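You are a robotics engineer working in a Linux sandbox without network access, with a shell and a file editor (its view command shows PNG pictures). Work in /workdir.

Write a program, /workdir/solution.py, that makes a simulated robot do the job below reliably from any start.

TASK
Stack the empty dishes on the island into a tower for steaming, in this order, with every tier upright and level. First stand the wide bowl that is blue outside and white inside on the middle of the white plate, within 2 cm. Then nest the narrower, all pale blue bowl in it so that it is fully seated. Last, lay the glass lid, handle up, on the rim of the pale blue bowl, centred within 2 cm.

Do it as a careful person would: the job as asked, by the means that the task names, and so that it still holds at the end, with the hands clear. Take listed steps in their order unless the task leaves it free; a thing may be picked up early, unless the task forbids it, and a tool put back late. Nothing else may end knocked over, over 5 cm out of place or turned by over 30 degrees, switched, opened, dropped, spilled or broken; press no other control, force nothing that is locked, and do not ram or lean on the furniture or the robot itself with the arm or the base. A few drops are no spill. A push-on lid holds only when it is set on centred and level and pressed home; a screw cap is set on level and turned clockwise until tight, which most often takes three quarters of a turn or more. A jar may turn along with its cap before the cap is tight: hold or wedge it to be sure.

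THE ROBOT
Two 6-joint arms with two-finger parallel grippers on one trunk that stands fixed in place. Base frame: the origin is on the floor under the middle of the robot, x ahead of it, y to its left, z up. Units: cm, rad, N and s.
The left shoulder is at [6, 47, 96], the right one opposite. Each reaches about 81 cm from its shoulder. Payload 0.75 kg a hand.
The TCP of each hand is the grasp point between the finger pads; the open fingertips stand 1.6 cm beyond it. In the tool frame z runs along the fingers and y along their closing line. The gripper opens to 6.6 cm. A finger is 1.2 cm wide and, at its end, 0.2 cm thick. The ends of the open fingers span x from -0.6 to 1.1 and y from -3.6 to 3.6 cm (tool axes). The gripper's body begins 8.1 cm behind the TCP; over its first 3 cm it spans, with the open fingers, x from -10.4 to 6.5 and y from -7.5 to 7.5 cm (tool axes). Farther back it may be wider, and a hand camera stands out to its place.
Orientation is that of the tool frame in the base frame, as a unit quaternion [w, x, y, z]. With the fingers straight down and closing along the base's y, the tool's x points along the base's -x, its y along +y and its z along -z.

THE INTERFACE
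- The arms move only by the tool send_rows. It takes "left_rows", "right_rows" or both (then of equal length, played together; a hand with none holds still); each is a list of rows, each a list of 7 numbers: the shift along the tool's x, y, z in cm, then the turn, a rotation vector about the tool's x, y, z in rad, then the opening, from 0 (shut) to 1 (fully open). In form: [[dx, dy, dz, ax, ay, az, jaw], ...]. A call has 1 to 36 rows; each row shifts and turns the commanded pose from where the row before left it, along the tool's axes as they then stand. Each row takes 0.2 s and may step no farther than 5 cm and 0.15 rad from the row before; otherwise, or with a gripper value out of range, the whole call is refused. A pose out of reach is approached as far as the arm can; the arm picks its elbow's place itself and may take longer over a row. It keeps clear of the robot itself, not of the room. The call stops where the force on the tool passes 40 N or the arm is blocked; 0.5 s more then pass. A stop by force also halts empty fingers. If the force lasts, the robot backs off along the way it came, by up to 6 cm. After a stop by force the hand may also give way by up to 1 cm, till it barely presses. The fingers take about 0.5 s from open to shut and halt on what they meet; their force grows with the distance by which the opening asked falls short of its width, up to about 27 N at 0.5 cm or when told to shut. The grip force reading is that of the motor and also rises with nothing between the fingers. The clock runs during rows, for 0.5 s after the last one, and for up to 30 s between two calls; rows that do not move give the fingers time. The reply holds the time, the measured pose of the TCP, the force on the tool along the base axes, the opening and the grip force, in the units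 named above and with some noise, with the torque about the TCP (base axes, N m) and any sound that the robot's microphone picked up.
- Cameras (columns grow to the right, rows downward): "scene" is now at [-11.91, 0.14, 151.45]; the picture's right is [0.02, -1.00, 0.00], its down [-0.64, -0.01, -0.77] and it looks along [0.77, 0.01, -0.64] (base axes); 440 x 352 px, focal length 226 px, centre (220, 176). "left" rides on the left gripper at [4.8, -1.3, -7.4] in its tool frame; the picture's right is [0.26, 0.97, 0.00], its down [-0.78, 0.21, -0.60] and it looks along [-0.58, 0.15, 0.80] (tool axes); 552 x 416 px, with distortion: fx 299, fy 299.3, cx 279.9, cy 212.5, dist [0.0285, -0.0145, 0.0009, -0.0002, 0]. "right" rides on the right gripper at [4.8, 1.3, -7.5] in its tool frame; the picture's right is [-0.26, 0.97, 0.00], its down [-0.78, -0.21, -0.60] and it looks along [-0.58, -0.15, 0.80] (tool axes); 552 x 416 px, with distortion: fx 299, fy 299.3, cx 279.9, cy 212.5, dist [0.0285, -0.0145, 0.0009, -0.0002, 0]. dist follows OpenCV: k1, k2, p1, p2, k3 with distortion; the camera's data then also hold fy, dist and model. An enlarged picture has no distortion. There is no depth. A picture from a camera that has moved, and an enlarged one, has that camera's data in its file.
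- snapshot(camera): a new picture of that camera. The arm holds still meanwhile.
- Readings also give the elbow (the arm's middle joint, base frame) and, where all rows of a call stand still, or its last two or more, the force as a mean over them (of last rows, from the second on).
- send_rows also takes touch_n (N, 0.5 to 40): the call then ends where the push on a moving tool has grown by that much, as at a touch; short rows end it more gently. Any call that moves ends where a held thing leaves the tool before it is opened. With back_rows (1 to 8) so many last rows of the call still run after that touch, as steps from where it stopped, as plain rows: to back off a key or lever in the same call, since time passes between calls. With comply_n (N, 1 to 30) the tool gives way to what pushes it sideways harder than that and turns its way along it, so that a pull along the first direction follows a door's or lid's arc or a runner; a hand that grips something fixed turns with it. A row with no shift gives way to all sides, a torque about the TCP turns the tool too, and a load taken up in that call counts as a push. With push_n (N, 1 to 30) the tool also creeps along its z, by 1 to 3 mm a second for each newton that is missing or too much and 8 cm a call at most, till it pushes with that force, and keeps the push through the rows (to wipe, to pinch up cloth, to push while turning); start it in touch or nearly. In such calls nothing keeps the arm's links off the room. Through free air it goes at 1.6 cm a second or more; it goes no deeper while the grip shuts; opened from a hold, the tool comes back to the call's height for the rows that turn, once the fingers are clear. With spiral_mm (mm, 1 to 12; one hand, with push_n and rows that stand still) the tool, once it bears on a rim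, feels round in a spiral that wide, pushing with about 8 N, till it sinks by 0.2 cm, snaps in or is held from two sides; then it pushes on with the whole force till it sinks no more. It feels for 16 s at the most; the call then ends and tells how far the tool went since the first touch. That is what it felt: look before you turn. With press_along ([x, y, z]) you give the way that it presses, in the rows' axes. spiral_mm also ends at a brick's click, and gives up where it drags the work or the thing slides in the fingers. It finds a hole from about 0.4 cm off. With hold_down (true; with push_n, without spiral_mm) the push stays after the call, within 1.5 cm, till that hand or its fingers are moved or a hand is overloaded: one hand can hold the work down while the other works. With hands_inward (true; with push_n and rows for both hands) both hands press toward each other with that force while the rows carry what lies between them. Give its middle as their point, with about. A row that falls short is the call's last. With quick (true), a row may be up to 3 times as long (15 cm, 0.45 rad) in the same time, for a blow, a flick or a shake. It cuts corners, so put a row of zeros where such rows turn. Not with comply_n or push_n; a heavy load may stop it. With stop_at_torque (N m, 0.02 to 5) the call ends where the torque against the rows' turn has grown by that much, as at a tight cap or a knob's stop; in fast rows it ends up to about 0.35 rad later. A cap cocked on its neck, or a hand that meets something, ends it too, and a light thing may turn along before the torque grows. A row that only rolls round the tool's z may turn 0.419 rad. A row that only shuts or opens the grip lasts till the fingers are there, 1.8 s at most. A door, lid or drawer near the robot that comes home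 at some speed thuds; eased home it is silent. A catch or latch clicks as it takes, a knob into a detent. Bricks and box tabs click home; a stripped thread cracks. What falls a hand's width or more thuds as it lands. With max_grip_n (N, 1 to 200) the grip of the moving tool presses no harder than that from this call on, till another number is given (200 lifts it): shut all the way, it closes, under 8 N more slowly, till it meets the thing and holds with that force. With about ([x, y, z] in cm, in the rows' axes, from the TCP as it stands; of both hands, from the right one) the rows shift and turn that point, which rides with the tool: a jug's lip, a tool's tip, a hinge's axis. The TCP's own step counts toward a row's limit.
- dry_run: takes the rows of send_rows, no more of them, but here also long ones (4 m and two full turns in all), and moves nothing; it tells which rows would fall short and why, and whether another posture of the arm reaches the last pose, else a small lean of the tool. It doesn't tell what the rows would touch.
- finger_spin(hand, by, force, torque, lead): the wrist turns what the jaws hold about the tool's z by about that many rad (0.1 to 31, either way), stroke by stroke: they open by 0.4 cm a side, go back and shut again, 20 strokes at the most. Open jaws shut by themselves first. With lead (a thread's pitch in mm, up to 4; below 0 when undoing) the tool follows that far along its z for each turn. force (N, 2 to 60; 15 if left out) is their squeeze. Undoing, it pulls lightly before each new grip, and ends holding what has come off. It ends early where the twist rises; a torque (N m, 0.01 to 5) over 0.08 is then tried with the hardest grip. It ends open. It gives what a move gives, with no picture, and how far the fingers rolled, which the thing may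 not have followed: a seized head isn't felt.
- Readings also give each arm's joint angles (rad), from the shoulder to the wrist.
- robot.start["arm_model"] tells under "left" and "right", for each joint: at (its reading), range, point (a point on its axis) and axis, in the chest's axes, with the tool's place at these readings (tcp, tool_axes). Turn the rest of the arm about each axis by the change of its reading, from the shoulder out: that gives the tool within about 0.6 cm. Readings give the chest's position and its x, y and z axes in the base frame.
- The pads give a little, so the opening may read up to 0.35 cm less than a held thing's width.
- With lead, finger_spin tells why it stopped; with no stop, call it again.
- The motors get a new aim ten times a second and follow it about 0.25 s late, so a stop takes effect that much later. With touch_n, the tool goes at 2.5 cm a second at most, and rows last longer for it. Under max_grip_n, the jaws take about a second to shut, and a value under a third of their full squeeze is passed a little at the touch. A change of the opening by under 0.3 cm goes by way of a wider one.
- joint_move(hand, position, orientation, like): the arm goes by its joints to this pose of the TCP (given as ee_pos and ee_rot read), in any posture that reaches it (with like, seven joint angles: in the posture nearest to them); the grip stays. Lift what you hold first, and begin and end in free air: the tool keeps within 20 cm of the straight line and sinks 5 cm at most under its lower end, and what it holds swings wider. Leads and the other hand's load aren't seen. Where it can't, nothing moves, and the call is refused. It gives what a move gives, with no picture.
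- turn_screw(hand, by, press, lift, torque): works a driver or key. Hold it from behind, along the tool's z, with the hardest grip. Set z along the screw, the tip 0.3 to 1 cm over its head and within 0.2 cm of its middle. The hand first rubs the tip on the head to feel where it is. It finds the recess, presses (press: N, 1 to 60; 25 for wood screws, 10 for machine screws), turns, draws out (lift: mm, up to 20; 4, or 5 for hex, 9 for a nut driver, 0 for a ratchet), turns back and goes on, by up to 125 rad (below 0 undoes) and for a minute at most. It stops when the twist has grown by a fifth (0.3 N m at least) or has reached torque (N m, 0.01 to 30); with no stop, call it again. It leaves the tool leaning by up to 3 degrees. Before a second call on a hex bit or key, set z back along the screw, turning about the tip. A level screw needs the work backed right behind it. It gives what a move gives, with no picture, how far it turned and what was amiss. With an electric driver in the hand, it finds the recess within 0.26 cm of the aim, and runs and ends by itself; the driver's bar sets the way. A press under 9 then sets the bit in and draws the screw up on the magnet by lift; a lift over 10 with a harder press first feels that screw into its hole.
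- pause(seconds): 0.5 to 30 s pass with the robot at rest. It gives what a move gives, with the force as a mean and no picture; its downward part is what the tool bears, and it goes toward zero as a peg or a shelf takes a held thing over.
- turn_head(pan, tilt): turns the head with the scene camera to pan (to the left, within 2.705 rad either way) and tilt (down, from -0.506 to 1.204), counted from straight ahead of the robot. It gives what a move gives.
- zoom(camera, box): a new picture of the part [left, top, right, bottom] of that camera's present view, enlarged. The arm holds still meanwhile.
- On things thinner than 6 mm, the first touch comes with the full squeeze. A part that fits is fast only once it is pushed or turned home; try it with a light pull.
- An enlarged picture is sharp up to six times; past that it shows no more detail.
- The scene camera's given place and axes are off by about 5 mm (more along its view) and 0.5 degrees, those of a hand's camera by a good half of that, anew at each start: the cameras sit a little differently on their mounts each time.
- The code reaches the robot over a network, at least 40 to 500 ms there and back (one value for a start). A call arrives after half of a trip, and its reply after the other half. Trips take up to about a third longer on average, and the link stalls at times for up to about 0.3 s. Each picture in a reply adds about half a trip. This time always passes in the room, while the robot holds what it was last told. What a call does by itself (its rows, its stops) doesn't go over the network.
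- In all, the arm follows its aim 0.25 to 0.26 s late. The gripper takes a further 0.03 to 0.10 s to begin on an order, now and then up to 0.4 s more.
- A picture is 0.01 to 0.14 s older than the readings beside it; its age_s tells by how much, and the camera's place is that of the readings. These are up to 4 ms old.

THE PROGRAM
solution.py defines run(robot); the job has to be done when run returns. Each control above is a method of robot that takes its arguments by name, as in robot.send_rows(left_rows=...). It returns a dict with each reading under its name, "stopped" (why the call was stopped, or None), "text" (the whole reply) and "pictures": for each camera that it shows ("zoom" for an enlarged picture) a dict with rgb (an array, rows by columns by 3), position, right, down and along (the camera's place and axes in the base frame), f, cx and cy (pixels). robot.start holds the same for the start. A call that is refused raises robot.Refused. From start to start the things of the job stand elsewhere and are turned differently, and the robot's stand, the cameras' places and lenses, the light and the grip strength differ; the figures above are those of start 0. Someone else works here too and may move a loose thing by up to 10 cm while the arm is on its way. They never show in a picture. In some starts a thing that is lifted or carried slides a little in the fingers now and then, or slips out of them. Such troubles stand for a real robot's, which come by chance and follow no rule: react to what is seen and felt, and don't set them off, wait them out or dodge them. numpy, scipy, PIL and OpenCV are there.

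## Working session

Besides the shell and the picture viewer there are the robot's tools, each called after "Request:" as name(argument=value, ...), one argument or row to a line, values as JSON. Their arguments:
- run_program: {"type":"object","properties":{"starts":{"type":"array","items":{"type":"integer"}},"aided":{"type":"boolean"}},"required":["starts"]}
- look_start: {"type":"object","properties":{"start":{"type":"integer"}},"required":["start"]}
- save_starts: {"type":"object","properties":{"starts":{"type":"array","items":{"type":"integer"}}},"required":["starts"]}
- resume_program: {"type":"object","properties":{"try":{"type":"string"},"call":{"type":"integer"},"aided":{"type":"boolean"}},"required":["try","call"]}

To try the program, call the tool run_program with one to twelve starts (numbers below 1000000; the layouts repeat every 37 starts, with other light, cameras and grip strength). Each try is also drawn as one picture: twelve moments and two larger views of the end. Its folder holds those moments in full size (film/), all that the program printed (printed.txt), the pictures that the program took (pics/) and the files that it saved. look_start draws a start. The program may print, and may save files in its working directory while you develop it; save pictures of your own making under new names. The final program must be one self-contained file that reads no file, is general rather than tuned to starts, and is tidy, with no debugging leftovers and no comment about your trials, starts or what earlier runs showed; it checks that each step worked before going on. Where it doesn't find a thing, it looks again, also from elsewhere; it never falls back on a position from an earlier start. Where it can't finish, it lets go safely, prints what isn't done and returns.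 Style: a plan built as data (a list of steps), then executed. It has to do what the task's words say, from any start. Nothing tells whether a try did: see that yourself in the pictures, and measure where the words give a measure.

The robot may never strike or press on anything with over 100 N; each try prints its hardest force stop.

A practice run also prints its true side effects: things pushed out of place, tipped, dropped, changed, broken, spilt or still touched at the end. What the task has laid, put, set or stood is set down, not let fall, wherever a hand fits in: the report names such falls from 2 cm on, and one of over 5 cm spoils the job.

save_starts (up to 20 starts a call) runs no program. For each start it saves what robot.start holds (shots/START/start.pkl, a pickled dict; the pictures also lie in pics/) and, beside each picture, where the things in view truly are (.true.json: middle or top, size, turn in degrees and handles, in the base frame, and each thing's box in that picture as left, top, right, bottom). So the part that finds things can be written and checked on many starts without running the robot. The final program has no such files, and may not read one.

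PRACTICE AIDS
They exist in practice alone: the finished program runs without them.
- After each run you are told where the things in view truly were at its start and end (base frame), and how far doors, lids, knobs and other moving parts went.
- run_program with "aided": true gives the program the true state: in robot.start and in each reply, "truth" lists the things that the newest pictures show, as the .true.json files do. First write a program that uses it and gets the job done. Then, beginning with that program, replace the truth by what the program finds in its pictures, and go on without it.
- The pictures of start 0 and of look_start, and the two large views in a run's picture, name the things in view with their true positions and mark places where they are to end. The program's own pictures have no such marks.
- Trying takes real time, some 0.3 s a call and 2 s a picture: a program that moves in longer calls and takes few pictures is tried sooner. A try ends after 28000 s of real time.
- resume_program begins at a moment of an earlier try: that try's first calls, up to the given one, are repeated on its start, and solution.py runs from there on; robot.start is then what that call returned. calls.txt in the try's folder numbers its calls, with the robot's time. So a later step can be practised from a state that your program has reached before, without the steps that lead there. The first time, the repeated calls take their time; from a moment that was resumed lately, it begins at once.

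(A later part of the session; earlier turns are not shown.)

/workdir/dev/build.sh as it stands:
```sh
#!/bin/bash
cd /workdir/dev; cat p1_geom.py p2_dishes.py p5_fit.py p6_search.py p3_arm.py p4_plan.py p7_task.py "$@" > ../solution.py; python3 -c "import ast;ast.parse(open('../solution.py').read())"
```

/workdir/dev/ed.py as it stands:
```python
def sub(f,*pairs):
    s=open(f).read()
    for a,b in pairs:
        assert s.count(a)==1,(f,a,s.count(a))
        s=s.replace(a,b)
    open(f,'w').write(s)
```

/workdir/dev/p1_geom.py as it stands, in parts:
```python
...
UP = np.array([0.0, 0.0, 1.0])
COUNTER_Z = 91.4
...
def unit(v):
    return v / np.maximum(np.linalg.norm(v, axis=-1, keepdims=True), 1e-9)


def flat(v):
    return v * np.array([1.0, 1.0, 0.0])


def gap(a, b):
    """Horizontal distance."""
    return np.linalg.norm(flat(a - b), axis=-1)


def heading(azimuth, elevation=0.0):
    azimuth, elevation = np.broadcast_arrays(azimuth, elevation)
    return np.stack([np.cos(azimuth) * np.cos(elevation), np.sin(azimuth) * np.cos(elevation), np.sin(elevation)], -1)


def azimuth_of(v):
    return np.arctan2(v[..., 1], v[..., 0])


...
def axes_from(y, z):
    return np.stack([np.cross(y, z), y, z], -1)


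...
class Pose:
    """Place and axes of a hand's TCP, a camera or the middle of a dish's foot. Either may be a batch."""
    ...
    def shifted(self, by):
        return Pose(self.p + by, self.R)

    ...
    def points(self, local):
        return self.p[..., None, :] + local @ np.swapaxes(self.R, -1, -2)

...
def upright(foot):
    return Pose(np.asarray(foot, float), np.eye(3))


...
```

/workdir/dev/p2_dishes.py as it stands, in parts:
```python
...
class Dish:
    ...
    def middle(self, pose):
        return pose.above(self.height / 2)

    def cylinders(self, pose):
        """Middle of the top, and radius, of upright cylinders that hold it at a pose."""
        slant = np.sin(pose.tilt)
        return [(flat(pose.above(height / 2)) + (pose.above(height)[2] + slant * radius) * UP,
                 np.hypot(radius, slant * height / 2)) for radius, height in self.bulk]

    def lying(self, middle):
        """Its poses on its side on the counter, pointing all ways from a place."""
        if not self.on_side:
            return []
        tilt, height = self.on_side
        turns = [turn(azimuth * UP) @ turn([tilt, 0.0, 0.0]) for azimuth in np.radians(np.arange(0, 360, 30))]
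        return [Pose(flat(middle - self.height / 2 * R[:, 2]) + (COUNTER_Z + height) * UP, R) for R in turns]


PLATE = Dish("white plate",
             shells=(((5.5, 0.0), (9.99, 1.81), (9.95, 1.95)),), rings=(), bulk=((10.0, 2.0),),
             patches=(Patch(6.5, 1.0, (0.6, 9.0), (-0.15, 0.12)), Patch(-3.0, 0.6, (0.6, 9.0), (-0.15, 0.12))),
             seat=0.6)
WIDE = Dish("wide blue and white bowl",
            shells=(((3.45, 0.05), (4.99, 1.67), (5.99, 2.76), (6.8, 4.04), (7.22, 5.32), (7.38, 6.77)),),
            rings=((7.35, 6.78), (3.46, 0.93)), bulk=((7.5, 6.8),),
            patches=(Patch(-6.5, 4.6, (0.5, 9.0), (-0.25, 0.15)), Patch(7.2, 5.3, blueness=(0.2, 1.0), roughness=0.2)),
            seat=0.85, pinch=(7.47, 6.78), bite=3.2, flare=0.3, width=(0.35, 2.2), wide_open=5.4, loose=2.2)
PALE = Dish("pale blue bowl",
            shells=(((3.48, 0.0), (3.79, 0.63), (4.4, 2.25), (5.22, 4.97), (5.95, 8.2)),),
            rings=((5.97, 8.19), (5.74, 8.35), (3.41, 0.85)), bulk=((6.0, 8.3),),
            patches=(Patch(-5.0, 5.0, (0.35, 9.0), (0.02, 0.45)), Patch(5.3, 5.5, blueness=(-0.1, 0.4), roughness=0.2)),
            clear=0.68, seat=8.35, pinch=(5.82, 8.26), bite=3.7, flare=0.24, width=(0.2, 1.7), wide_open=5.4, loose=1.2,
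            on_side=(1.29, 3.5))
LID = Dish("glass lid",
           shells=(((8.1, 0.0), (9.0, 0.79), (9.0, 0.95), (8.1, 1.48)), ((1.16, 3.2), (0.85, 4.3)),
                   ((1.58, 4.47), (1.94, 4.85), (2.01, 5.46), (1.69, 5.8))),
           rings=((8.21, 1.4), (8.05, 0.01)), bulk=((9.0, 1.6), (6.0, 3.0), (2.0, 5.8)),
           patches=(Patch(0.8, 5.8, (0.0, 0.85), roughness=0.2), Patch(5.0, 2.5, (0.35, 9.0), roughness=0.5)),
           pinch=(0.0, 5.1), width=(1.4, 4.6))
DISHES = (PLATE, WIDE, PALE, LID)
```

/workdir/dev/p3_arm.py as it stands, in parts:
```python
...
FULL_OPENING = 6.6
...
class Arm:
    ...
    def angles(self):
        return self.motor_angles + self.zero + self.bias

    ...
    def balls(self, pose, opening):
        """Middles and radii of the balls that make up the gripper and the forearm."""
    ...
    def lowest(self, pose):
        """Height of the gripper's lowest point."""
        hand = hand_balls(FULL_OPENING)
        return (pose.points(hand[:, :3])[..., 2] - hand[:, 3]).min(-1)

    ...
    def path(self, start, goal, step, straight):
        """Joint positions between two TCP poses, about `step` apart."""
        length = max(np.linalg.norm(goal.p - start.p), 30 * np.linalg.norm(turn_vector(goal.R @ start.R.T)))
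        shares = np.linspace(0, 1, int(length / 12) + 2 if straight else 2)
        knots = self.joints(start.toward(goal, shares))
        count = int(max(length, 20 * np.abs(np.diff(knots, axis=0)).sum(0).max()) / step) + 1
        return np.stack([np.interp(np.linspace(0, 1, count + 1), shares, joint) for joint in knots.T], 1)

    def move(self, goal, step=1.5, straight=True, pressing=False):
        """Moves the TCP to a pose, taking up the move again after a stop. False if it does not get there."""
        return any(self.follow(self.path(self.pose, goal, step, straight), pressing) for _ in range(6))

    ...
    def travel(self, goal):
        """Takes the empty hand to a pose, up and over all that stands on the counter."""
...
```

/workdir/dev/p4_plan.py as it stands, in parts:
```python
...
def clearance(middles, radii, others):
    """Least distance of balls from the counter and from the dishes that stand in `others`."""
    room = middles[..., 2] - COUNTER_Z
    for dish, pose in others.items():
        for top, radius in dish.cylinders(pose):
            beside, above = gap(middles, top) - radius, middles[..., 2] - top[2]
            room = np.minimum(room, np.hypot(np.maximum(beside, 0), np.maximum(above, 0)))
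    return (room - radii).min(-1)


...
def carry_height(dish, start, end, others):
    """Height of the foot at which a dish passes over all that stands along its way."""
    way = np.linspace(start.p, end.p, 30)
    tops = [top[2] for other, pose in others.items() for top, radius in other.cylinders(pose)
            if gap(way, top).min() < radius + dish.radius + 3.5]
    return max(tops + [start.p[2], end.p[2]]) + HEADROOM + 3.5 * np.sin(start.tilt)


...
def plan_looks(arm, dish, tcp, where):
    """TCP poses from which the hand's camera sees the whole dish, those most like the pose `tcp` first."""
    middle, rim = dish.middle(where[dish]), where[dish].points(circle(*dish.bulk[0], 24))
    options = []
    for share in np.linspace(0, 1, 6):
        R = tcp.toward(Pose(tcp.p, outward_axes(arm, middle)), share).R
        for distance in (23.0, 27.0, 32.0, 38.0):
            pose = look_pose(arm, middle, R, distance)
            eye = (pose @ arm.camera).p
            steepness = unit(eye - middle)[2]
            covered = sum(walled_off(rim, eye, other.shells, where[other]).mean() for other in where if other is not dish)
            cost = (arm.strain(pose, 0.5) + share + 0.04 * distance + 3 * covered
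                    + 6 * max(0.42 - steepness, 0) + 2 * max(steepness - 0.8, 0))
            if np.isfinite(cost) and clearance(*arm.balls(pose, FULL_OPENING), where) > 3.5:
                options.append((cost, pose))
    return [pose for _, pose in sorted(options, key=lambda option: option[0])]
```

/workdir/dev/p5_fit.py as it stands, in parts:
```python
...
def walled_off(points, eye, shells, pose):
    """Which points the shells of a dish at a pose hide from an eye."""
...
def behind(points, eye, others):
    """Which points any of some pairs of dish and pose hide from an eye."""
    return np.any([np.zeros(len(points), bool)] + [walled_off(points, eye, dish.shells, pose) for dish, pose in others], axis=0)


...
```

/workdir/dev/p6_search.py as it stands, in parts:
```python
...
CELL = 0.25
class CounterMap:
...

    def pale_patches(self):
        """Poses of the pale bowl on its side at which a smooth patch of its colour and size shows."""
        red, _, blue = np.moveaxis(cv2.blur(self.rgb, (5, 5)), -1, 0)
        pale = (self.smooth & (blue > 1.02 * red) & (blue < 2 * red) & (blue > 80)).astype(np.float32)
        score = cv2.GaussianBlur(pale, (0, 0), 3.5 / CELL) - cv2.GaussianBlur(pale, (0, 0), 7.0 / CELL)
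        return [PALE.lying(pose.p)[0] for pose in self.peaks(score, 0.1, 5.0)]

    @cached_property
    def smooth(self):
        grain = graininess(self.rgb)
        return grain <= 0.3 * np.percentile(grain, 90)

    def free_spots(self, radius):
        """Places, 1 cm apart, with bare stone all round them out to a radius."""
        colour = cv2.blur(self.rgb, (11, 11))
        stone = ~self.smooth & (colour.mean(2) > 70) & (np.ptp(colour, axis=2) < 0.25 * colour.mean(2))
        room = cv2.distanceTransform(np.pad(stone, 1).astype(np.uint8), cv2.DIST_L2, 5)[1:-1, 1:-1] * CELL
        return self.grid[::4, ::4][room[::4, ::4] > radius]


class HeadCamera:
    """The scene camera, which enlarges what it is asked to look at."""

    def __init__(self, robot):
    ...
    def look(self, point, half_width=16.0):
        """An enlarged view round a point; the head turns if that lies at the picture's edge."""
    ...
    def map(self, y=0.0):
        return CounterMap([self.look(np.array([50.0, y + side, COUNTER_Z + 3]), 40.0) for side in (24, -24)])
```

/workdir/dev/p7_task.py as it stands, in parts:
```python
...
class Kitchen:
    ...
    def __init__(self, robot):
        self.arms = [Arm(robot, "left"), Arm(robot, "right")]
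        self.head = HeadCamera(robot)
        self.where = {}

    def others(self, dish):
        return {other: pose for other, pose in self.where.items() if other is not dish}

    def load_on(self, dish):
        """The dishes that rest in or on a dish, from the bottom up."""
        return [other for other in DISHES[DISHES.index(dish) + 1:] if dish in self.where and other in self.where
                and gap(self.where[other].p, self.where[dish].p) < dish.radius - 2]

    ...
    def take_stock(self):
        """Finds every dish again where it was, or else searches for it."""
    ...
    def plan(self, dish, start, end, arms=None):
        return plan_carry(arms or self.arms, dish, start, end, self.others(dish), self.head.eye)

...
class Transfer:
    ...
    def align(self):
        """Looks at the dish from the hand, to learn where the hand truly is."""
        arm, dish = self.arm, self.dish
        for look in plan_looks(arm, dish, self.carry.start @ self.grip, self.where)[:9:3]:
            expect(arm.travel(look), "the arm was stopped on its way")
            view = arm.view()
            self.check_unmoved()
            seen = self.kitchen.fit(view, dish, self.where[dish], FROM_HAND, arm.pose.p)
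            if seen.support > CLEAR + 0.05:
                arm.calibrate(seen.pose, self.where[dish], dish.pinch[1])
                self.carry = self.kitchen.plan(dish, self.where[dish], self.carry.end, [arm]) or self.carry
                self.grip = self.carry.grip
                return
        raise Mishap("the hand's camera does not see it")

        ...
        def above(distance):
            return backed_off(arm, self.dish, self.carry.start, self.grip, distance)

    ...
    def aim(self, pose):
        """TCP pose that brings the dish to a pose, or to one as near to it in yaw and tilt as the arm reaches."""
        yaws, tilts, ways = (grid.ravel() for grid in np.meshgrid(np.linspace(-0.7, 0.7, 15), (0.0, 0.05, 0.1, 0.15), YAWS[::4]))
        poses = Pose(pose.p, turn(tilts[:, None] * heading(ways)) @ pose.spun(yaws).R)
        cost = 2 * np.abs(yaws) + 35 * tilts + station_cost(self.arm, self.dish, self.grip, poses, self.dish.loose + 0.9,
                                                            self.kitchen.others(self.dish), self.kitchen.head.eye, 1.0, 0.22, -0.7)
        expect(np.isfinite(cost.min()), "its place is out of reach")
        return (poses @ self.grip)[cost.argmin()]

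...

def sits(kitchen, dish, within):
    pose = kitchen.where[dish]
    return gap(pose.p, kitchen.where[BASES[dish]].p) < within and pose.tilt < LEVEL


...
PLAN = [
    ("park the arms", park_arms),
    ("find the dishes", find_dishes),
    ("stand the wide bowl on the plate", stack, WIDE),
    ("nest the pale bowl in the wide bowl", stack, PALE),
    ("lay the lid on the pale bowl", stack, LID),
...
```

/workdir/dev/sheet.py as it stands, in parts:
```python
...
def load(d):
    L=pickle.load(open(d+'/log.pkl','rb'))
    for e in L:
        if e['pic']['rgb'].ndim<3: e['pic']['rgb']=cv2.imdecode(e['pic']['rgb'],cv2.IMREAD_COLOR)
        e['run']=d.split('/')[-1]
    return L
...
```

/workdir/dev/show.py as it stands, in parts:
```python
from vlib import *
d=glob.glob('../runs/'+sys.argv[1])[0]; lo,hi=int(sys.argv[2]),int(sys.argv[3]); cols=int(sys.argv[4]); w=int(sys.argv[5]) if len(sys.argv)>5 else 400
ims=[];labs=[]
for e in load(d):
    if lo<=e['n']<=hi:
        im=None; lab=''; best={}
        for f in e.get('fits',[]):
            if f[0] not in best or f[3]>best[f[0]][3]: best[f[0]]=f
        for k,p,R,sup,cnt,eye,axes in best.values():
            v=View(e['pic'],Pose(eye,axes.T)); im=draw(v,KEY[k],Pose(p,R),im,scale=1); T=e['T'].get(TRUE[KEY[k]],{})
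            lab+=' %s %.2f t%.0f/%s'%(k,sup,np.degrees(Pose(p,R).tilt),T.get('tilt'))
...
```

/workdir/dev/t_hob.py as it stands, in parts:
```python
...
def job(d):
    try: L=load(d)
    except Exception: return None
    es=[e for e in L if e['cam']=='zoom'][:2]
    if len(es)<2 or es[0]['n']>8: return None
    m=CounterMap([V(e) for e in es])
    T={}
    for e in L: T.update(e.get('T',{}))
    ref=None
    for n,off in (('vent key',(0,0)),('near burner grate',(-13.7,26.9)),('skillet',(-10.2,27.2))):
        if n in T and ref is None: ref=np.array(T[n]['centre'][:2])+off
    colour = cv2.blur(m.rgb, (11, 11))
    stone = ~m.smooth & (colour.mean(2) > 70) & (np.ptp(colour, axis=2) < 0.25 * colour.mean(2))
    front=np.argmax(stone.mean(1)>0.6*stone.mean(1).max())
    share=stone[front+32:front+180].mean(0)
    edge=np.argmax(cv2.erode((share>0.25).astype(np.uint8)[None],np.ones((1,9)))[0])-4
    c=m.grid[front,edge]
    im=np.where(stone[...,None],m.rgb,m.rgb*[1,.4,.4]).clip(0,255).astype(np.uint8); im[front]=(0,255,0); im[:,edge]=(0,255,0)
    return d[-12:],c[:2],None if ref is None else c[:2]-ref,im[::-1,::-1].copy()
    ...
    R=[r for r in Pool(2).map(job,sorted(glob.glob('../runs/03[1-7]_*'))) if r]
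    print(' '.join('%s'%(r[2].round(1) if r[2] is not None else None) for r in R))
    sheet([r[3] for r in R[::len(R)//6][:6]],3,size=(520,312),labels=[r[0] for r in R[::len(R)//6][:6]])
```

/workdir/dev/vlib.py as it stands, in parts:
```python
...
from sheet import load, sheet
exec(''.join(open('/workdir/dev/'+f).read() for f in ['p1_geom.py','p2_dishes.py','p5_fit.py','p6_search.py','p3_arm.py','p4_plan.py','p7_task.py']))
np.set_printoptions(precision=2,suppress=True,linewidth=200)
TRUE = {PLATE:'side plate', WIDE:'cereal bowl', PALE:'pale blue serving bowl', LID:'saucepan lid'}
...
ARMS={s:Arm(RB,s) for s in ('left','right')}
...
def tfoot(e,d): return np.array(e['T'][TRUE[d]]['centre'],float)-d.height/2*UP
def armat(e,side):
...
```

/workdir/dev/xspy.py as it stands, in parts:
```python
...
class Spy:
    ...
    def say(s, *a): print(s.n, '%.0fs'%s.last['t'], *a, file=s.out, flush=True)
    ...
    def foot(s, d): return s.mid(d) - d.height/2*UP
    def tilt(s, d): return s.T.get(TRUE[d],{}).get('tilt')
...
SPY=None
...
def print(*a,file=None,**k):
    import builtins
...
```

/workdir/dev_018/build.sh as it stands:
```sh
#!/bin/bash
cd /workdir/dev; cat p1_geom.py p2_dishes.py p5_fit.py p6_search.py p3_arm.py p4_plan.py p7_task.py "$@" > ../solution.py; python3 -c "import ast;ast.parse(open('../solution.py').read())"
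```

View /workdir/pics/z.png

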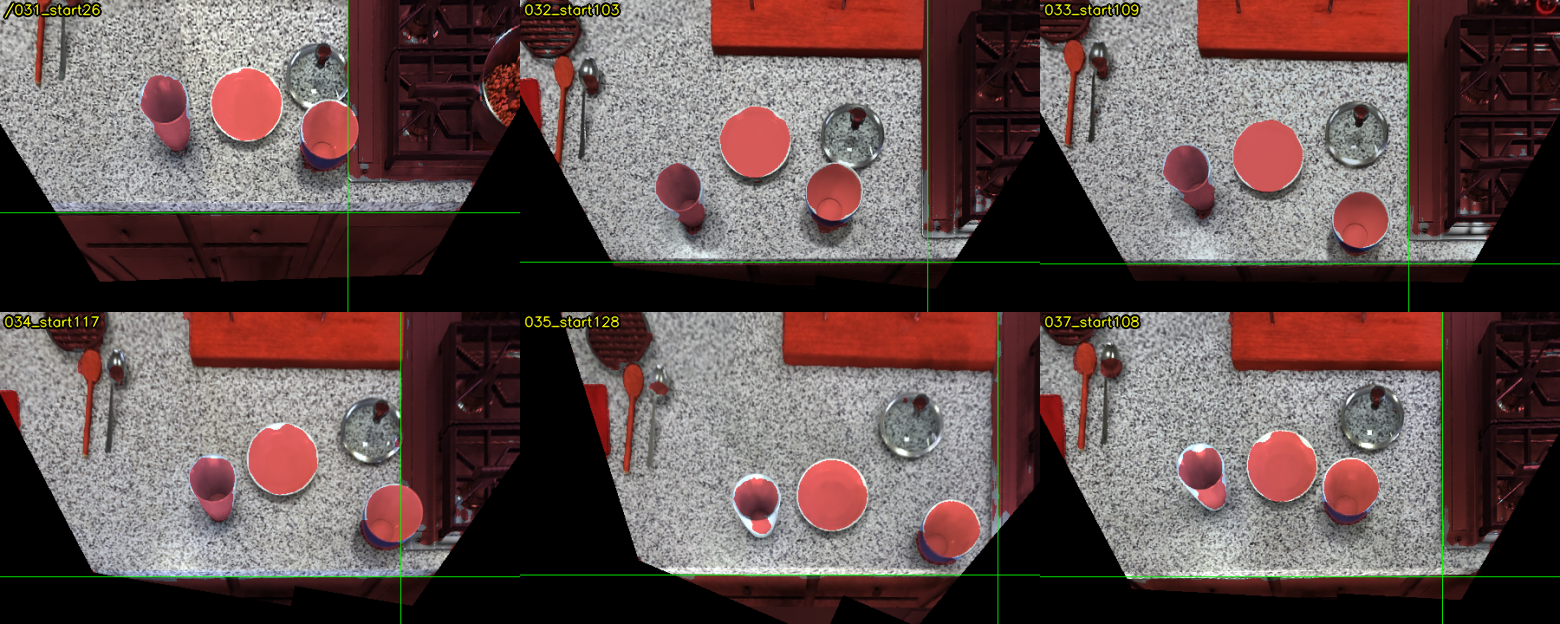

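```bash
cd /workdir/dev; python3 - <<'EOF'
import glob,re
seen=set()
for d in sorted(glob.glob('/workdir/runs/0[123]*_*')):
    try: L=open(d+'/log.txt').read().split('\n')
    except Exception: continue
    s=int(d.split('start')[-1]); 
    for l in L:
        if 'has been moved' in l and (s,l.split('>>')[1][:8]) not in seen:
            seen.add((s,l.split('>>')[1][:8])); print(d[-12:],s%37,re.sub(' +',' ',l)[:215])
EOF
python3 - <<'EOF'
import sys; sys.path.insert(0,'/workdir/dev')
from vlib import *
a=ARMS['right']; print(a.upper,a.fore,a.hand,a.shoulder)
EOF
```

```text
s/016_start2 2 22 20s >> wide blue and white bowl: it has been moved | C0.11/215 side[48.9 5. 91.4]t0 cere[ 41.8 -19.8 91.4]t0 pale[41.9 25. 91.45]t0 sauc[ 63. -19.4 91.4]t0
/018_start15 15 29 38s >> wide blue and white bowl: it has been moved | C0.12/272 side[55.6 11.8 91.4]t0 cere[ 40.6 -12.5 91.4]t0 pale[48.3 30. 91.45]t0 sauc[ 65.5 -19.9 91.4]t0
/018_start19 19 27 30s >> wide blue and white bowl: it has been moved | C0.13/266 side[54.6 -2. 91.4]t0 cere[ 33.3 -32.2 91.4]t0 pale[43. 17.1 91.45]t0 sauc[ 62.9 -27.3 91.4]t0
s/018_start3 3 22 22s >> wide blue and white bowl: it has been moved | C0.12/138 side[46.2 15. 91.4]t0 cere[ 45.6 -14.4 91.4]t0 pale[39.2 35. 91.45]t0 sauc[64. -8.8 91.4]t0
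/024_start38 1 22 18s >> wide blue and white bowl: it has been moved | C0.18/140 side[66.9 10.3 91.4]t0 cere[51.8 -9.5 91.4]t0 pale[53. 28.6 91.45]t0 sauc[ 69. -11.4 91.4]t0
/031_start26 26 245 297s >> pale blue bowl: it has been moved | P0.22/235 side[65. 2.9 91.4]t0 cere[64.8 2.8 92. ]t0 pale[66.8 24.7 91.45]t0 sauc[ 74. -17.1 91.4]t0
/031_start48 11 195 239s >> glass lid: it has been moved | L0.20/233 side[55. 8.5 91.4]t0 cere[55.4 8. 92. ]t0 pale[55.6 8.1 92.85]t0 sauc[ 71.2 -10.8 91.4]t0
/031_start60 23 117 143s >> glass lid: it has been moved | L0.14/257 side[63.5 18.5 91.4]t0 cere[64. 18.3 92. ]t0 pale[64.1 18.2 92.85]t0 sauc[49.7 0.7 91.4]t0
032_start100 26 29 24s >> wide blue and white bowl: it has been moved | C0.19/250 side[65. 2.9 91.4]t0 cere[ 49. -14.5 91.4]t0 pale[58. 22.9 91.45]t0 sauc[ 74. -17.1 91.4]t0
032_start100 26 211 235s >> pale blue bowl: it has been moved | P0.81/192 P0.57/156 side[65. 2.9 91.4]t0 cere[64.6 4.6 92. ]t0 pale[64.3 4.5 93.35]t11 sauc[ 74. -17.1 91.4]t0
032_start101 27 27 22s >> wide blue and white bowl: it has been moved | C0.07/217 side[ 54.9 -11.2 91.4]t0 cere[ 49.9 -35.6 91.4]t0 pale[43. 8.5 91.45]t0 sauc[ 64.1 -37.4 91.4]t0
032_start104 30 27 25s >> wide blue and white bowl: it has been moved | C0.19/298 side[57.7 13.5 91.4]t0 cere[ 38.8 -15.1 91.4]t0 pale[48. 31.4 91.45]t0 sauc[64.6 -9.9 91.4]t0
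032_start105 31 22 17s >> wide blue and white bowl: it has been moved | C0.08/224 side[50. 5.2 91.4]t0 cere[ 40.5 -14.5 91.4]t0 pale[43. 25.2 91.45]t0 sauc[ 59. -14.8 91.4]t0
/032_start26 26 29 28s >> wide blue and white bowl: it has been moved | C0.13/254 side[65. 2.9 91.4]t0 cere[ 56.2 -14.5 91.4]t0 pale[58. 22.9 91.45]t0 sauc[ 74. -17.1 91.4]t0
033_start109 35 101 139s >> glass lid: it has been moved | L0.15/279 side[52.9 9.1 91.4]t0 cere[52.7 8.5 92. ]t0 pale[52.8 8.4 92.85]t0 sauc[ 57.2 -20.7 91.4]t0
033_start110 36 22 26s >> wide blue and white bowl: it has been moved | C0.10/112 side[61.9 10. 91.4]t0 cere[ 54.7 -12.1 91.4]t0 pale[54.9 30. 91.45]t0 sauc[ 72.3 -21. 91.4]t0
033_start111 0 235 291s >> glass lid: it has been moved | L0.22/187 side[65.5 5. 91.4]t0 cere[65.5 5.2 92. ]t0 pale[65.6 5.3 92.85]t0 sauc[ 72.1 -22.9 91.4]t0
033_start112 1 67 79s >> wide blue and white bowl: it has been moved | C0.16/186 side[66.9 10.3 91.4]t0 cere[47.1 7.7 91.4]t0 pale[53. 28.6 91.45]t0 sauc[ 69. -11.4 91.4]t0
035_start118 7 124 141s >> pale blue bowl: it has been moved | P0.58/296 P0.53/274 side[43.2 5. 91.4]t0 cere[43. 5.4 92. ]t0 pale[36.2 27.5 91.85]t74 sauc[ 60.8 -18.1 91.4]t0
035_start125 14 67 78s >> pale blue bowl: it has been moved | P0.17/298 side[50. 20.4 91.4]t0 cere[49.5 20.4 92. ]t0 pale[52.7 41.9 91.45]t0 sauc[57.6 -0.6 91.4]t0
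035_start129 18 22 24s >> wide blue and white bowl: it has been moved | C0.10/279 side[50. 5.8 91.4]t0 cere[ 40.6 -19.4 91.4]t0 pale[43. 25.8 91.45]t0 sauc[ 65.3 -15.9 91.4]t0
035_start129 18 160 264s >> pale blue bowl: it has been moved | P0.48/186 side[50. 5.8 91.4]t0 cere[50.2 6.1 92. ]t0 pale[39.3 26.1 91.95]t74 sauc[ 65.3 -15.9 91.4]t0
036_start108 34 22 15s >> wide blue and white bowl: it has been moved | C0.11/262 side[53.2 5. 91.4]t0 cere[ 46.9 -15.7 91.4]t0 pale[46.2 25. 91.45]t0 sauc[ 67.8 -20.7 91.4]t0
036_start124 13 22 20s >> wide blue and white bowl: it has been moved | C0.09/190 side[55. 7.4 91.4]t0 cere[40. -7. 91.4]t0 pale[48. 27.4 91.45]t0 sauc[ 67.7 -25.4 91.4]t0
036_start130 19 73 77s >> pale blue bowl: it has been moved | P0.19/291 side[54.6 -2. 91.4]t0 cere[55. -1.8 92. ]t0 pale[34.9 20.1 91.45]t0 sauc[ 62.9 -27.3 91.4]t0
036_start131 20 149 183s >> pale blue bowl: it has been moved | P0.08/284 side[51.3 -7.4 91.4]t0 cere[51.4 -7. 92. ]t0 pale[35.6 9. 91.45]t0 sauc[ 67.6 -31.4 91.4]t0
037_start100 26 184 186s >> glass lid: it has been moved | L0.70/189 side[65. 2.9 91.4]t0 cere[64.9 3.1 92. ]t0 pale[64.9 3.1 92.85]t0 sauc[ 78.2 -15.7 91.4]t0
037_start126 15 29 28s >> wide blue and white bowl: it has been moved | C0.15/270 side[55.6 11.8 91.4]t0 cere[ 42.4 -12.3 91.4]t0 pale[48.3 30. 91.45]t0 sauc[ 65.5 -19.9 91.4]t0
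037_start132 21 121 162s >> pale blue bowl: it has been moved | P0.18/238 side[65.8 8.8 91.4]t0 cere[65.9 8.9 92. ]t0 pale[49.6 19.8 91.45]t0 sauc[ 69. -16.7 91.4]t0
037_start148 0 66 70s >> wide blue and white bowl: it has been moved | C0.16/259 side[65.5 5. 91.4]t0 cere[ 50.6 -11.7 91.4]t0 pale[58. 23.3 91.45]t0 sauc[ 73.1 -17.1 91.4]t0
30.58805976193979 29.997869924379632 19.981361314985527 [  5.99 -46.99  96.01]
```

```bash
cd /workdir/dev; cat > xdrag.py <<'EOF'

def drag_test(kitchen):
    for radius, depth, elev, opening in ((6.0,1.5,0.8,0.0),(6.0,3.0,0.8,0.0),(7.0,3.0,0.7,3.0)):
        pose=kitchen.where[LID]; arm=kitchen.arms[1]
        inward=unit(flat(arm.shoulder-pose.p)); az=azimuth_of(-inward)
        R=axes_from(heading(az+np.pi/2),heading(az,-elev))
        spot=pose.p+radius*inward+2.0*UP
        tcp=Pose(spot-1.6*R[:,2],R)
        arm.opening=opening
        SPY.tag='drag'
        arm.travel(tcp.shifted(4*UP))
        arm.move(tcp.shifted(-depth*UP),0.5,pressing=True)
        def tell(w):
            kitchen.head.look(LID.middle(pose)); SPY.say('>>',w,'tip-spot',arm.pose.above(1.6)-spot,'F',arm.reading['right_ft_force'],'lid',SPY.foot(LID),SPY.tilt(LID),'bend %.2f'%arm.angles[2],'|')
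        tell('pressed')
        for k in (1,2):
            arm.move(tcp.shifted(-depth*UP+2.0*k*inward),0.5,pressing=True); tell('dragged')
        arm.move(arm.pose.shifted(5*UP),1.0); tell('up')
        arm.opening=FULL_OPENING; arm.travel(arm.home)
        kitchen.take_stock()
PLAN[2:]=[('drag',drag_test)]
EOF
./build.sh xspy.py xdrag.py
```

```text
(no output)
```

Request:
run_program(
  starts=[36],
  aided=true,
)

```text
start 36: the program ran to its end; ended at 73 s after 69 calls; force stops 0; side effects: none; picture: runs/038_start36/film.png
truly, at the start (base frame, cm): cereal bowl middle [47.3, -10.3, 94.8], turned -3.0 degrees; side plate middle [61.9, 10.0, 92.4], turned -90.0 degrees; pale blue serving bowl middle [54.9, 30.0, 95.6], turned -90.0 degrees; spare bowl top [47.3, -10.3, 92.2], turned -3.0 degrees; saucepan lid middle [72.3, -21.0, 94.3], turned -109.0 degrees
truly, at the end (base frame, cm): cereal bowl middle [47.3, -10.3, 94.8], turned -3.0 degrees; side plate middle [61.9, 10.0, 92.4], turned -90.0 degrees; pale blue serving bowl middle [54.9, 30.0, 95.6], turned -90.0 degrees; spare bowl top [47.3, -10.3, 92.2], turned -3.0 degrees; saucepan lid middle [73.1, -20.8, 94.3], turned -109.0 degrees; vent key middle [48.1, -40.2, 92.0], slid to -0.0 (shut 0.0, open 0.2); skillet middle [58.3, -67.4, 100.5], turned 100.0 degrees; near burner grate middle [61.8, -67.1, 94.1], turned -90.0 degrees
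truly, parts that move: vent key slides from 0 (shut) to 2 (open) mm: -0 at the start, -0 to -0 on the way, -0 at the end; downdraft vent slides from 0 (shut) to 200 (open) mm: -0 at the start, -0 to -0 on the way, -0 at the end; island spoon drawer slides from 0 (shut) to 360 (open) mm: 0 at the start, 0 to 0 on the way, 0 at the end
```

```bash
cd /workdir; cat runs/038_*/log.txt | cut -c1-200
```

```text
4 8s >> Done: park the arms |  
10 8s STOCK side[ 0.1 -0.8  0. ] t0/0 cere[-0.  -0.6  0. ] t0/0 pale[ 0. -1. -0.] t0/0 sauc[-0.2 -0.7  0. ] t0/0 | S0.96/116 C0.98/234 P0.82/257 L0.81/225
18 8s STOCK side[ 0.8 -0.7  0. ] t0/0 cere[ 0.6 -0.7  0. ] t0/0 pale[ 0.8 -0.6 -0. ] t0/0 sauc[ 0.6 -0.8  0. ] t0/0 | S1.00/115 C0.96/233 P0.88/256 L0.79/222 S0.98/115 C0.99/233 P0.89/260 L0.81/227
18 8s >> Done: find the dishes |  
22 18s >> pressed tip-spot [ 0.42  0.19 -0.12] F [9.7, 3.8, 15.3] lid [ 72.5 -20.9  91.4] 0 bend -1.09 |
24 20s >> dragged tip-spot [-1.59 -0.56 -0.79] F [17.1, 6.7, -0.6] lid [ 72.5 -20.9  91.4] 0 bend -1.21 |
26 22s >> dragged tip-spot [-3.66 -1.41 -1.67] F [18.8, 8.6, -2.5] lid [ 72.5 -21.   91.4] 0 bend -1.32 |
28 24s >> up tip-spot [-3.68 -1.4   3.1 ] F [-0.9, 0.3, -8.9] lid [ 72.5 -21.   91.4] 0 bend -1.25 |
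35 30s STOCK side[ 0.8 -0.7  0. ] t0/0 cere[ 0.6 -0.7  0. ] t0/0 pale[ 0.8 -0.6 -0. ] t0/0 sauc[ 0.6 -0.8  0. ] t0/0 | S0.99/115 C0.97/233 P0.90/260 L0.79/224
39 39s >> pressed tip-spot [ 0.74  0.18 -0.03] F [9.1, 4.4, 16.2] lid [ 73.  -20.8  91.4] 0 bend -1.08 |
41 41s >> dragged tip-spot [-1.39 -0.49 -0.75] F [17.5, 4.8, 5.0] lid [ 72.8 -20.9  91.4] 0 bend -1.22 |
43 43s >> dragged tip-spot [-3.41 -1.17 -1.83] F [20.2, 7.8, 1.8] lid [ 72.8 -20.9  91.4] 0 bend -1.33 |
45 45s >> up tip-spot [-3.44 -1.18  2.88] F [-0.2, -1.1, -8.9] lid [ 72.8 -20.9  91.4] 0 bend -1.26 |
52 51s STOCK side[ 0.8 -0.7  0. ] t0/0 cere[ 0.6 -0.7  0. ] t0/0 pale[ 0.8 -0.6 -0. ] t0/0 sauc[ 0.6 -0.8  0. ] t0/0 | S0.98/115 C0.97/233 P0.89/260 L0.82/222
56 60s >> pressed tip-spot [ 0.64  0.03 -0.32] F [1.4, 1.7, 16.8] lid [ 73.1 -20.8  91.4] 0 bend -1.24 |
58 62s >> dragged tip-spot [-1.54 -0.62 -1.2 ] F [11.9, 4.2, 4.9] lid [ 73.1 -20.9  91.4] 0 bend -1.36 |
60 64s >> dragged tip-spot [-3.43 -1.31 -1.84] F [19.4, 5.4, 2.0] lid [ 73.1 -20.8  91.4] 0 bend -1.46 |
62 66s >> up tip-spot [-3.53 -1.22  2.9 ] F [-0.3, -0.9, -9.5] lid [ 73.1 -20.8  91.4] 0 bend -1.40 |
69 72s STOCK side[ 0.8 -0.7  0. ] t0/0 cere[ 0.6 -0.7  0. ] t0/0 pale[ 0.8 -0.6 -0. ] t0/0 sauc[ 0.6 -0.9  0. ] t0/0 | S1.00/115 C0.97/233 P0.88/260 L0.78/222
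69 72s >> Done: drag |  
69 72s END side[61.9 10.  91.4]t0 cere[ 47.3 -10.3  91.4]t0 pale[54.9  30.   91.45]t0 sauc[ 73.1 -20.8  91.4]t0
```

```bash
cd /workdir/dev
cat > /tmp/e.py <<'EOF'
from ed import sub
sub('p2_dishes.py',
('''    def lying(self, middle):''','''    def distance(self, points, pose):
        """How far some points are from it at a pose."""
        return np.min([np.hypot(np.maximum(gap(points, top) - radius, 0), np.maximum(points[..., 2] - top[2], 0))
                       for top, radius in self.cylinders(pose)], axis=0)

    def lying(self, middle):'''),
('''DISHES = (PLATE, WIDE, PALE, LID)
''','''DISHES = (PLATE, WIDE, PALE, LID)


@dataclass(frozen=True)
class Hob:
    """The hob and the pan on it, as blocks that stretch away and to the right."""
    corners: tuple             # upper near left corners, from where the line of the hob's left edge meets the counter's front

    def distance(self, points, pose):
        return np.min([np.linalg.norm(np.maximum((points - corner) * [-1, 1, 1], 0), axis=-1)
                       for corner in pose.points(np.array(self.corners))], axis=0)


HOB = Hob(corners=((6.0, 0.0, 1.0), (12.0, -6.0, 14.0)))
'''))
sub('p4_plan.py',
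('''    """Least distance of balls from the counter and from the dishes that stand in `others`."""
    room = middles[..., 2] - COUNTER_Z
    for dish, pose in others.items():
        for top, radius in dish.cylinders(pose):
            beside, above = gap(middles, top) - radius, middles[..., 2] - top[2]
            room = np.minimum(room, np.hypot(np.maximum(beside, 0), np.maximum(above, 0)))
    return (room - radii).min(-1)
''','''    """Least distance of balls from the counter and from the things that stand in `others`."""
    room = np.min([middles[..., 2] - COUNTER_Z] + [thing.distance(middles, pose) for thing, pose in others.items()], axis=0)
    return (room - radii).min(-1)
'''),
('''    tops = [top[2] for other, pose in others.items() for top, radius in other.cylinders(pose)
            if gap''','''    tops = [top[2] for other in DISHES if other in others for top, radius in other.cylinders(others[other])
            if gap'''),
('''            covered = sum(walled_off(rim, eye, other.shells, where[other]).mean() for other in where if other is not dish)
''','''            covered = behind(rim, eye, [(other, where[other]) for other in DISHES if other is not dish]).mean()
'''))
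sub('p6_search.py',
('''    def free_spots(self, radius):
        """Places, 1 cm apart, with bare stone all round them out to a radius."""
        colour = cv2.blur(self.rgb, (11, 11))
        stone = ~self.smooth & (colour.mean(2) > 70) & (np.ptp(colour, axis=2) < 0.25 * colour.mean(2))
        room = cv2.distanceTransform(np.pad(stone, 1).astype(np.uint8), cv2.DIST_L2, 5)[1:-1, 1:-1] * CELL
''','''    @cached_property
    def bare(self):
        colour = cv2.blur(self.rgb, (11, 11))
        return ~self.smooth & (colour.mean(2) > 70) & (np.ptp(colour, axis=2) < 0.25 * colour.mean(2))

    def hob_corner(self):
        """The point of the counter's front edge in line with where the stone ends toward the right."""
        widths = self.bare.sum(1)
        front = np.argmax(widths > 0.6 * widths.max())
        shares = self.bare[front + int(8 / CELL):front + int(45 / CELL)].mean(0)
        return self.grid[front, np.argmin(np.cumsum(shares - 0.2))]

    def free_spots(self, radius):
        """Places, 1 cm apart, with bare stone all round them out to a radius."""
        room = cv2.distanceTransform(np.pad(self.bare, 1).astype(np.uint8), cv2.DIST_L2, 5)[1:-1, 1:-1] * CELL
'''))
sub('p7_task.py',
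('''        self.where = {}

''','''        self.where = {}
        self.fixtures = {}

'''),
('''    def load_on(self, dish):''','''    def obstacles(self, dish=None):
        return {**self.others(dish), **self.fixtures}

    def load_on(self, dish):'''),
('''dish, start, end, self.others(dish), self.head.eye)''','''dish, start, end, self.obstacles(dish), self.head.eye)'''),
('''self.carry.start @ self.grip, self.where)[:9:3]''','''self.carry.start @ self.grip, self.kitchen.obstacles())[:9:3]'''),
('''self.kitchen.others(self.dish), self.kitchen.head.eye, 1.0''','''self.kitchen.obstacles(self.dish), self.kitchen.head.eye, 1.0'''),
('''def sits(kitchen''','''def find_hob(kitchen):
    kitchen.fixtures[HOB] = upright(kitchen.head.map().hob_corner())


def sits(kitchen'''),
('''    ("find the dishes", find_dishes),
''','''    ("find the dishes", find_dishes),
    ("find the hob", find_hob),
'''))
sub('t_hob.py',('''    c=m.grid[front,edge]
''','''    c=m.hob_corner()
'''),("'%s'%(r[2].round(1) if r[2] is not None else None)","'%.1f'%r[2][1] if r[2] is not None else '-'"))
sub('t_plan.py',('''    o=[];t0''','''    ref=[np.array(T[n]['centre'][:2])+off for n,off in (('vent key',(0,0)),('near burner grate',(-13.7,26.9)),('skillet',(-10.2,27.2))) if n in T]
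    key=ref[0] if ref else {0:(48.1,-30.2),36:(48.1,-40.2)}[s]
    k.fixtures[HOB]=upright([key[0]-10,key[1]+4.2,COUNTER_Z])
    o=[];t0'''))
EOF
PYTHONPATH=. python3 /tmp/e.py; python3 t_hob.py; python3 t_plan.py > /tmp/plan_new.txt; sed -i 's/^    k.fixtures/    if len(sys.argv)<2: k.fixtures/' t_plan.py; python3 t_plan.py x > /tmp/plan_old.txt; diff <(sed 's/ [0-9.]*$//' /tmp/plan_old.txt) <(sed 's/ [0-9.]*$//' /tmp/plan_new.txt)
```

```text
4.2 3.7 5.7 4.2 4.5 4.7 1.9 2.5 4.0 2.2 4.2 2.0 4.4 4.7 1.9 3.9 2.7 2.2 3.0 4.5 3.2 4.4 3.7 5.2 4.5 1.2 3.7 4.2 2.2 3.5 3.7 2.7 3.5 3.7 2.2 4.2 2.0 4.7 2.2 3.5 2.5 4.7 2.0 4.0 1.9 2.2 3.2 4.4 4.4 2.0 3.7 2.0 4.7 4.0
7c7
< 6 r 0.7 lean 15 b2.14>0.85 L15.5>44.8 | r 2.8 lean 40 b0.78>0.89 L48.2>45.6 | r 1.2 lean-45 b1.01>0.79 L44.1>44.6
---
> 6 r 0.9 lean-10 b1.30>0.91 L31.2>43.7 | r 2.8 lean 40 b0.78>0.89 L48.2>45.6 | r 1.2 lean-45 b1.31>0.86 L41.0>44.0
10c10
< 9 r 1.6 lean 35 b1.98>0.78 L24.4>48.1 | l 1.6 lean-15 b1.66>0.82 L28.3>44.0 | r 1.8 lean-60 b1.25>0.83 L42.0>47.3
---
> 9 r 1.6 lean 35 b1.90>0.78 L26.1>48.1 | l 1.6 lean-15 b1.66>0.82 L28.3>44.0 | r 2.0 lean-60 b1.57>0.83 L38.4>47.3
12,14c12,14
< 11 l 3.6 lean-55 b0.83>0.86 L50.2>47.3 | l 1.8 lean-20 b1.64>0.83 L29.8>44.4 | r 6.3 lean-70 b1.03>0.60 L48.2>51.5
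< 12 r 0.5 lean  0 b1.65>0.83 L27.4>44.0 | l 2.7 lean-40 b1.75>0.81 L30.2>47.3 | r 1.0 lean-40 b1.26>0.83 L41.0>43.3
< 13 l 1.7 lean-30 b0.77>0.98 L47.9>44.4 | l 1.8 lean-20 b1.63>0.79 L30.1>45.0 | r 5.0 lean-70 b1.01>0.68 L47.5>50.7
---
> 11 l 3.6 lean-55 b0.83>0.86 L50.2>47.3 | l 1.8 lean-20 b1.64>0.83 L29.8>44.4 | r 6.5 lean-70 b1.11>0.60 L47.5>51.5
> 12 r 0.6 lean  0 b1.87>0.83 L23.1>44.0 | l 2.7 lean-40 b1.75>0.81 L30.2>47.3 | r 1.0 lean-40 b1.26>0.83 L41.0>43.3
> 13 l 1.7 lean-30 b0.77>0.98 L47.9>44.4 | l 1.8 lean-20 b1.63>0.79 L30.1>45.0 | r 5.4 lean-70 b1.28>0.68 L45.0>50.7
17c17
< 16 l 2.8 lean-45 b0.78>0.82 L49.5>47.3 | l 1.9 lean-25 b1.63>0.81 L30.4>45.2 | r 4.4 lean-70 b1.07>0.73 L47.6>50.2
---
> 16 l 2.8 lean-45 b0.78>0.82 L49.5>47.3 | l 1.9 lean-25 b1.63>0.81 L30.4>45.2 | r 4.7 lean-70 b1.17>0.73 L46.6>50.2
19,21c19,21
< 18 r 1.5 lean 35 b2.05>0.80 L22.8>48.0 | l 1.4 lean-10 b1.65>0.80 L27.9>43.6 | r 1.8 lean-60 b0.93>0.84 L48.1>47.2
< 19 r 1.0 lean 25 b2.05>0.86 L20.5>45.9 | l 3.1 lean-45 b1.77>0.83 L30.4>47.9 | r 1.5 lean-55 b1.02>0.90 L44.8>45.5
< 20 r 0.5 lean  0 b2.10>0.89 L14.7>43.0 | r 3.1 lean 45 b0.79>1.20 L48.3>41.7 | r 1.0 lean-40 b1.00>0.94 L45.2>41.8
---
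> 18 r 1.6 lean 30 b2.06>0.78 L21.6>47.5 | l 1.4 lean-10 b1.65>0.80 L27.9>43.6 | r 1.8 lean-60 b1.05>0.84 L47.1>47.2
> 19 r 1.1 lean 25 b2.05>0.86 L20.5>45.9 | l 3.1 lean-45 b1.77>0.83 L30.4>47.9 | r 1.5 lean-55 b1.29>0.90 L42.2>45.5
> 20 r 0.7 lean  0 b1.61>0.89 L25.5>43.0 | r 3.1 lean 45 b0.79>1.20 L48.3>41.7 | r 1.0 lean-40 b1.00>0.94 L45.2>41.8
26,27c26,27
< 25 r 0.6 lean 10 b1.80>0.87 L25.0>44.1 | l 2.4 lean-35 b1.76>0.81 L29.3>46.7 | r 1.1 lean 45 b1.12>0.90 L42.5>43.3
< 26 r 8.8 lean 60 b1.58>0.51 L37.4>53.6 | l 6.0 lean-60 b1.40>0.73 L40.1>50.9 | NONE
---
> 25 r 0.6 lean 10 b1.80>0.87 L25.0>44.1 | l 2.4 lean-35 b1.76>0.81 L29.3>46.7 | r 1.1 lean-40 b1.16>0.80 L41.8>43.8
> 26 r 8.9 lean 60 b1.77>0.51 L33.8>53.6 | l 6.0 lean-60 b1.40>0.73 L40.1>50.9 | NONE
32c32
< 31 r 1.3 lean 30 b2.02>0.79 L22.6>47.4 | l 1.5 lean-15 b1.66>0.81 L28.2>44.0 | r 1.8 lean-60 b1.15>0.85 L44.5>47.0
---
> 31 r 1.5 lean 30 b1.60>0.79 L30.9>47.4 | l 1.5 lean-15 b1.66>0.81 L28.2>44.0 | r 1.8 lean-55 b1.10>0.76 L44.7>47.4
36c36
< 35 l 1.0 lean-25 b0.82>0.91 L46.8>44.2 | l 1.5 lean-15 b1.75>0.88 L26.0>43.1 | r 4.9 lean-70 b0.99>0.69 L46.8>50.6
---
> 35 l 1.0 lean-25 b0.82>0.91 L46.8>44.2 | l 1.5 lean-15 b1.75>0.88 L26.0>43.1 | r 5.0 lean-70 b1.40>0.69 L42.9>50.6
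```

```bash
cd /workdir/dev; python3 - <<'EOF'
from vlib import *
for run,lo,hi in (('037_start100',138,156),('037_start137',118,136)):
    L=load('../runs/'+run)
    for e in L:
        if lo<=e['n']<=hi:
            a=armat(e,'left'); p=a.pose; m,r=a.balls(p,a.width)
            W={d:upright(tfoot(e,d)) for d in (PLATE,WIDE)}
            print(e['n'],e['tag'],'w',a.width,'F',e['r']['left_ft_force'],'low %.1f'%(a.lowest(p)-91.4),'clear',[round(float((d.distance(m,W[d])-r).min()),1) for d in W],'pale',tfoot(e,PALE),e['T'][TRUE[PALE]]['tilt'],'q',a.angles)
EOF
sed -n 138,150p ../runs/037_start100/calls.txt; python3 show.py '037_start100' 131 160 4 400 > /dev/null
```

```text
143 take_pale w 5.43 F [2.8, 7.0, 24.0] low 5.1 clear [12.6, 13.7] pale [58.   22.8  91.45] 1 q [-0.15  0.96 -1.4  -1.32  0.62  1.3 ]
152 try_hold_pale w 0.6 F [1.8, -0.4, -8.7] low 8.4 clear [15.0, 15.3] pale [58.7  22.8  94.95] 12 q [-0.15  1.   -1.34 -1.18  0.66  1.11]
154 try_hold_pale w 0.6 F [3.9, -0.2, -7.6] low 8.5 clear [15.1, 15.4] pale [58.7  22.9  95.05] 13 q [-0.15  1.   -1.34 -1.18  0.66  1.11]
156 lift_pale w 0.6 F [-19.8, 5.1, -9.5] low 15.1 clear [19.5, 18.0] pale [ 58.4   23.3  101.75] 0 q [-0.18  0.98 -0.96 -0.59  0.98  0.48]
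123 take_pale w 5.43 F [-8.2, 6.9, 21.2] low 5.1 clear [12.4, 14.0] pale [58.   22.9  91.45] 1 q [-0.16  0.96 -1.39 -1.32  0.61  1.3 ]
132 try_hold_pale w 0.74 F [0.5, -1.8, -10.0] low 8.4 clear [14.8, 15.6] pale [58.6  22.9  94.95] 13 q [-0.15  1.   -1.33 -1.18  0.67  1.13]
134 try_hold_pale w 0.74 F [2.1, -2.9, -9.7] low 8.5 clear [14.9, 15.6] pale [58.7  22.9  95.05] 13 q [-0.15  1.   -1.33 -1.18  0.67  1.12]
136 lift_pale w 0.73 F [-18.7, 3.6, -9.2] low 14.1 clear [18.8, 17.8] pale [ 58.2   23.1  101.25] 1 q [-0.17  0.97 -0.97 -0.65  0.99  0.5 ]
138 137.4 s send_rows
139 138.6 s send_rows
140 139.6 s send_rows
141 140.5 s send_rows
142 141.5 s send_rows
143 141.6 s zoom
144 142.6 s send_rows
145 143.6 s send_rows
146 144.6 s send_rows
147 145.5 s send_rows
148 146.5 s send_rows
149 148.1 s send_rows
150 149.6 s send_rows
```

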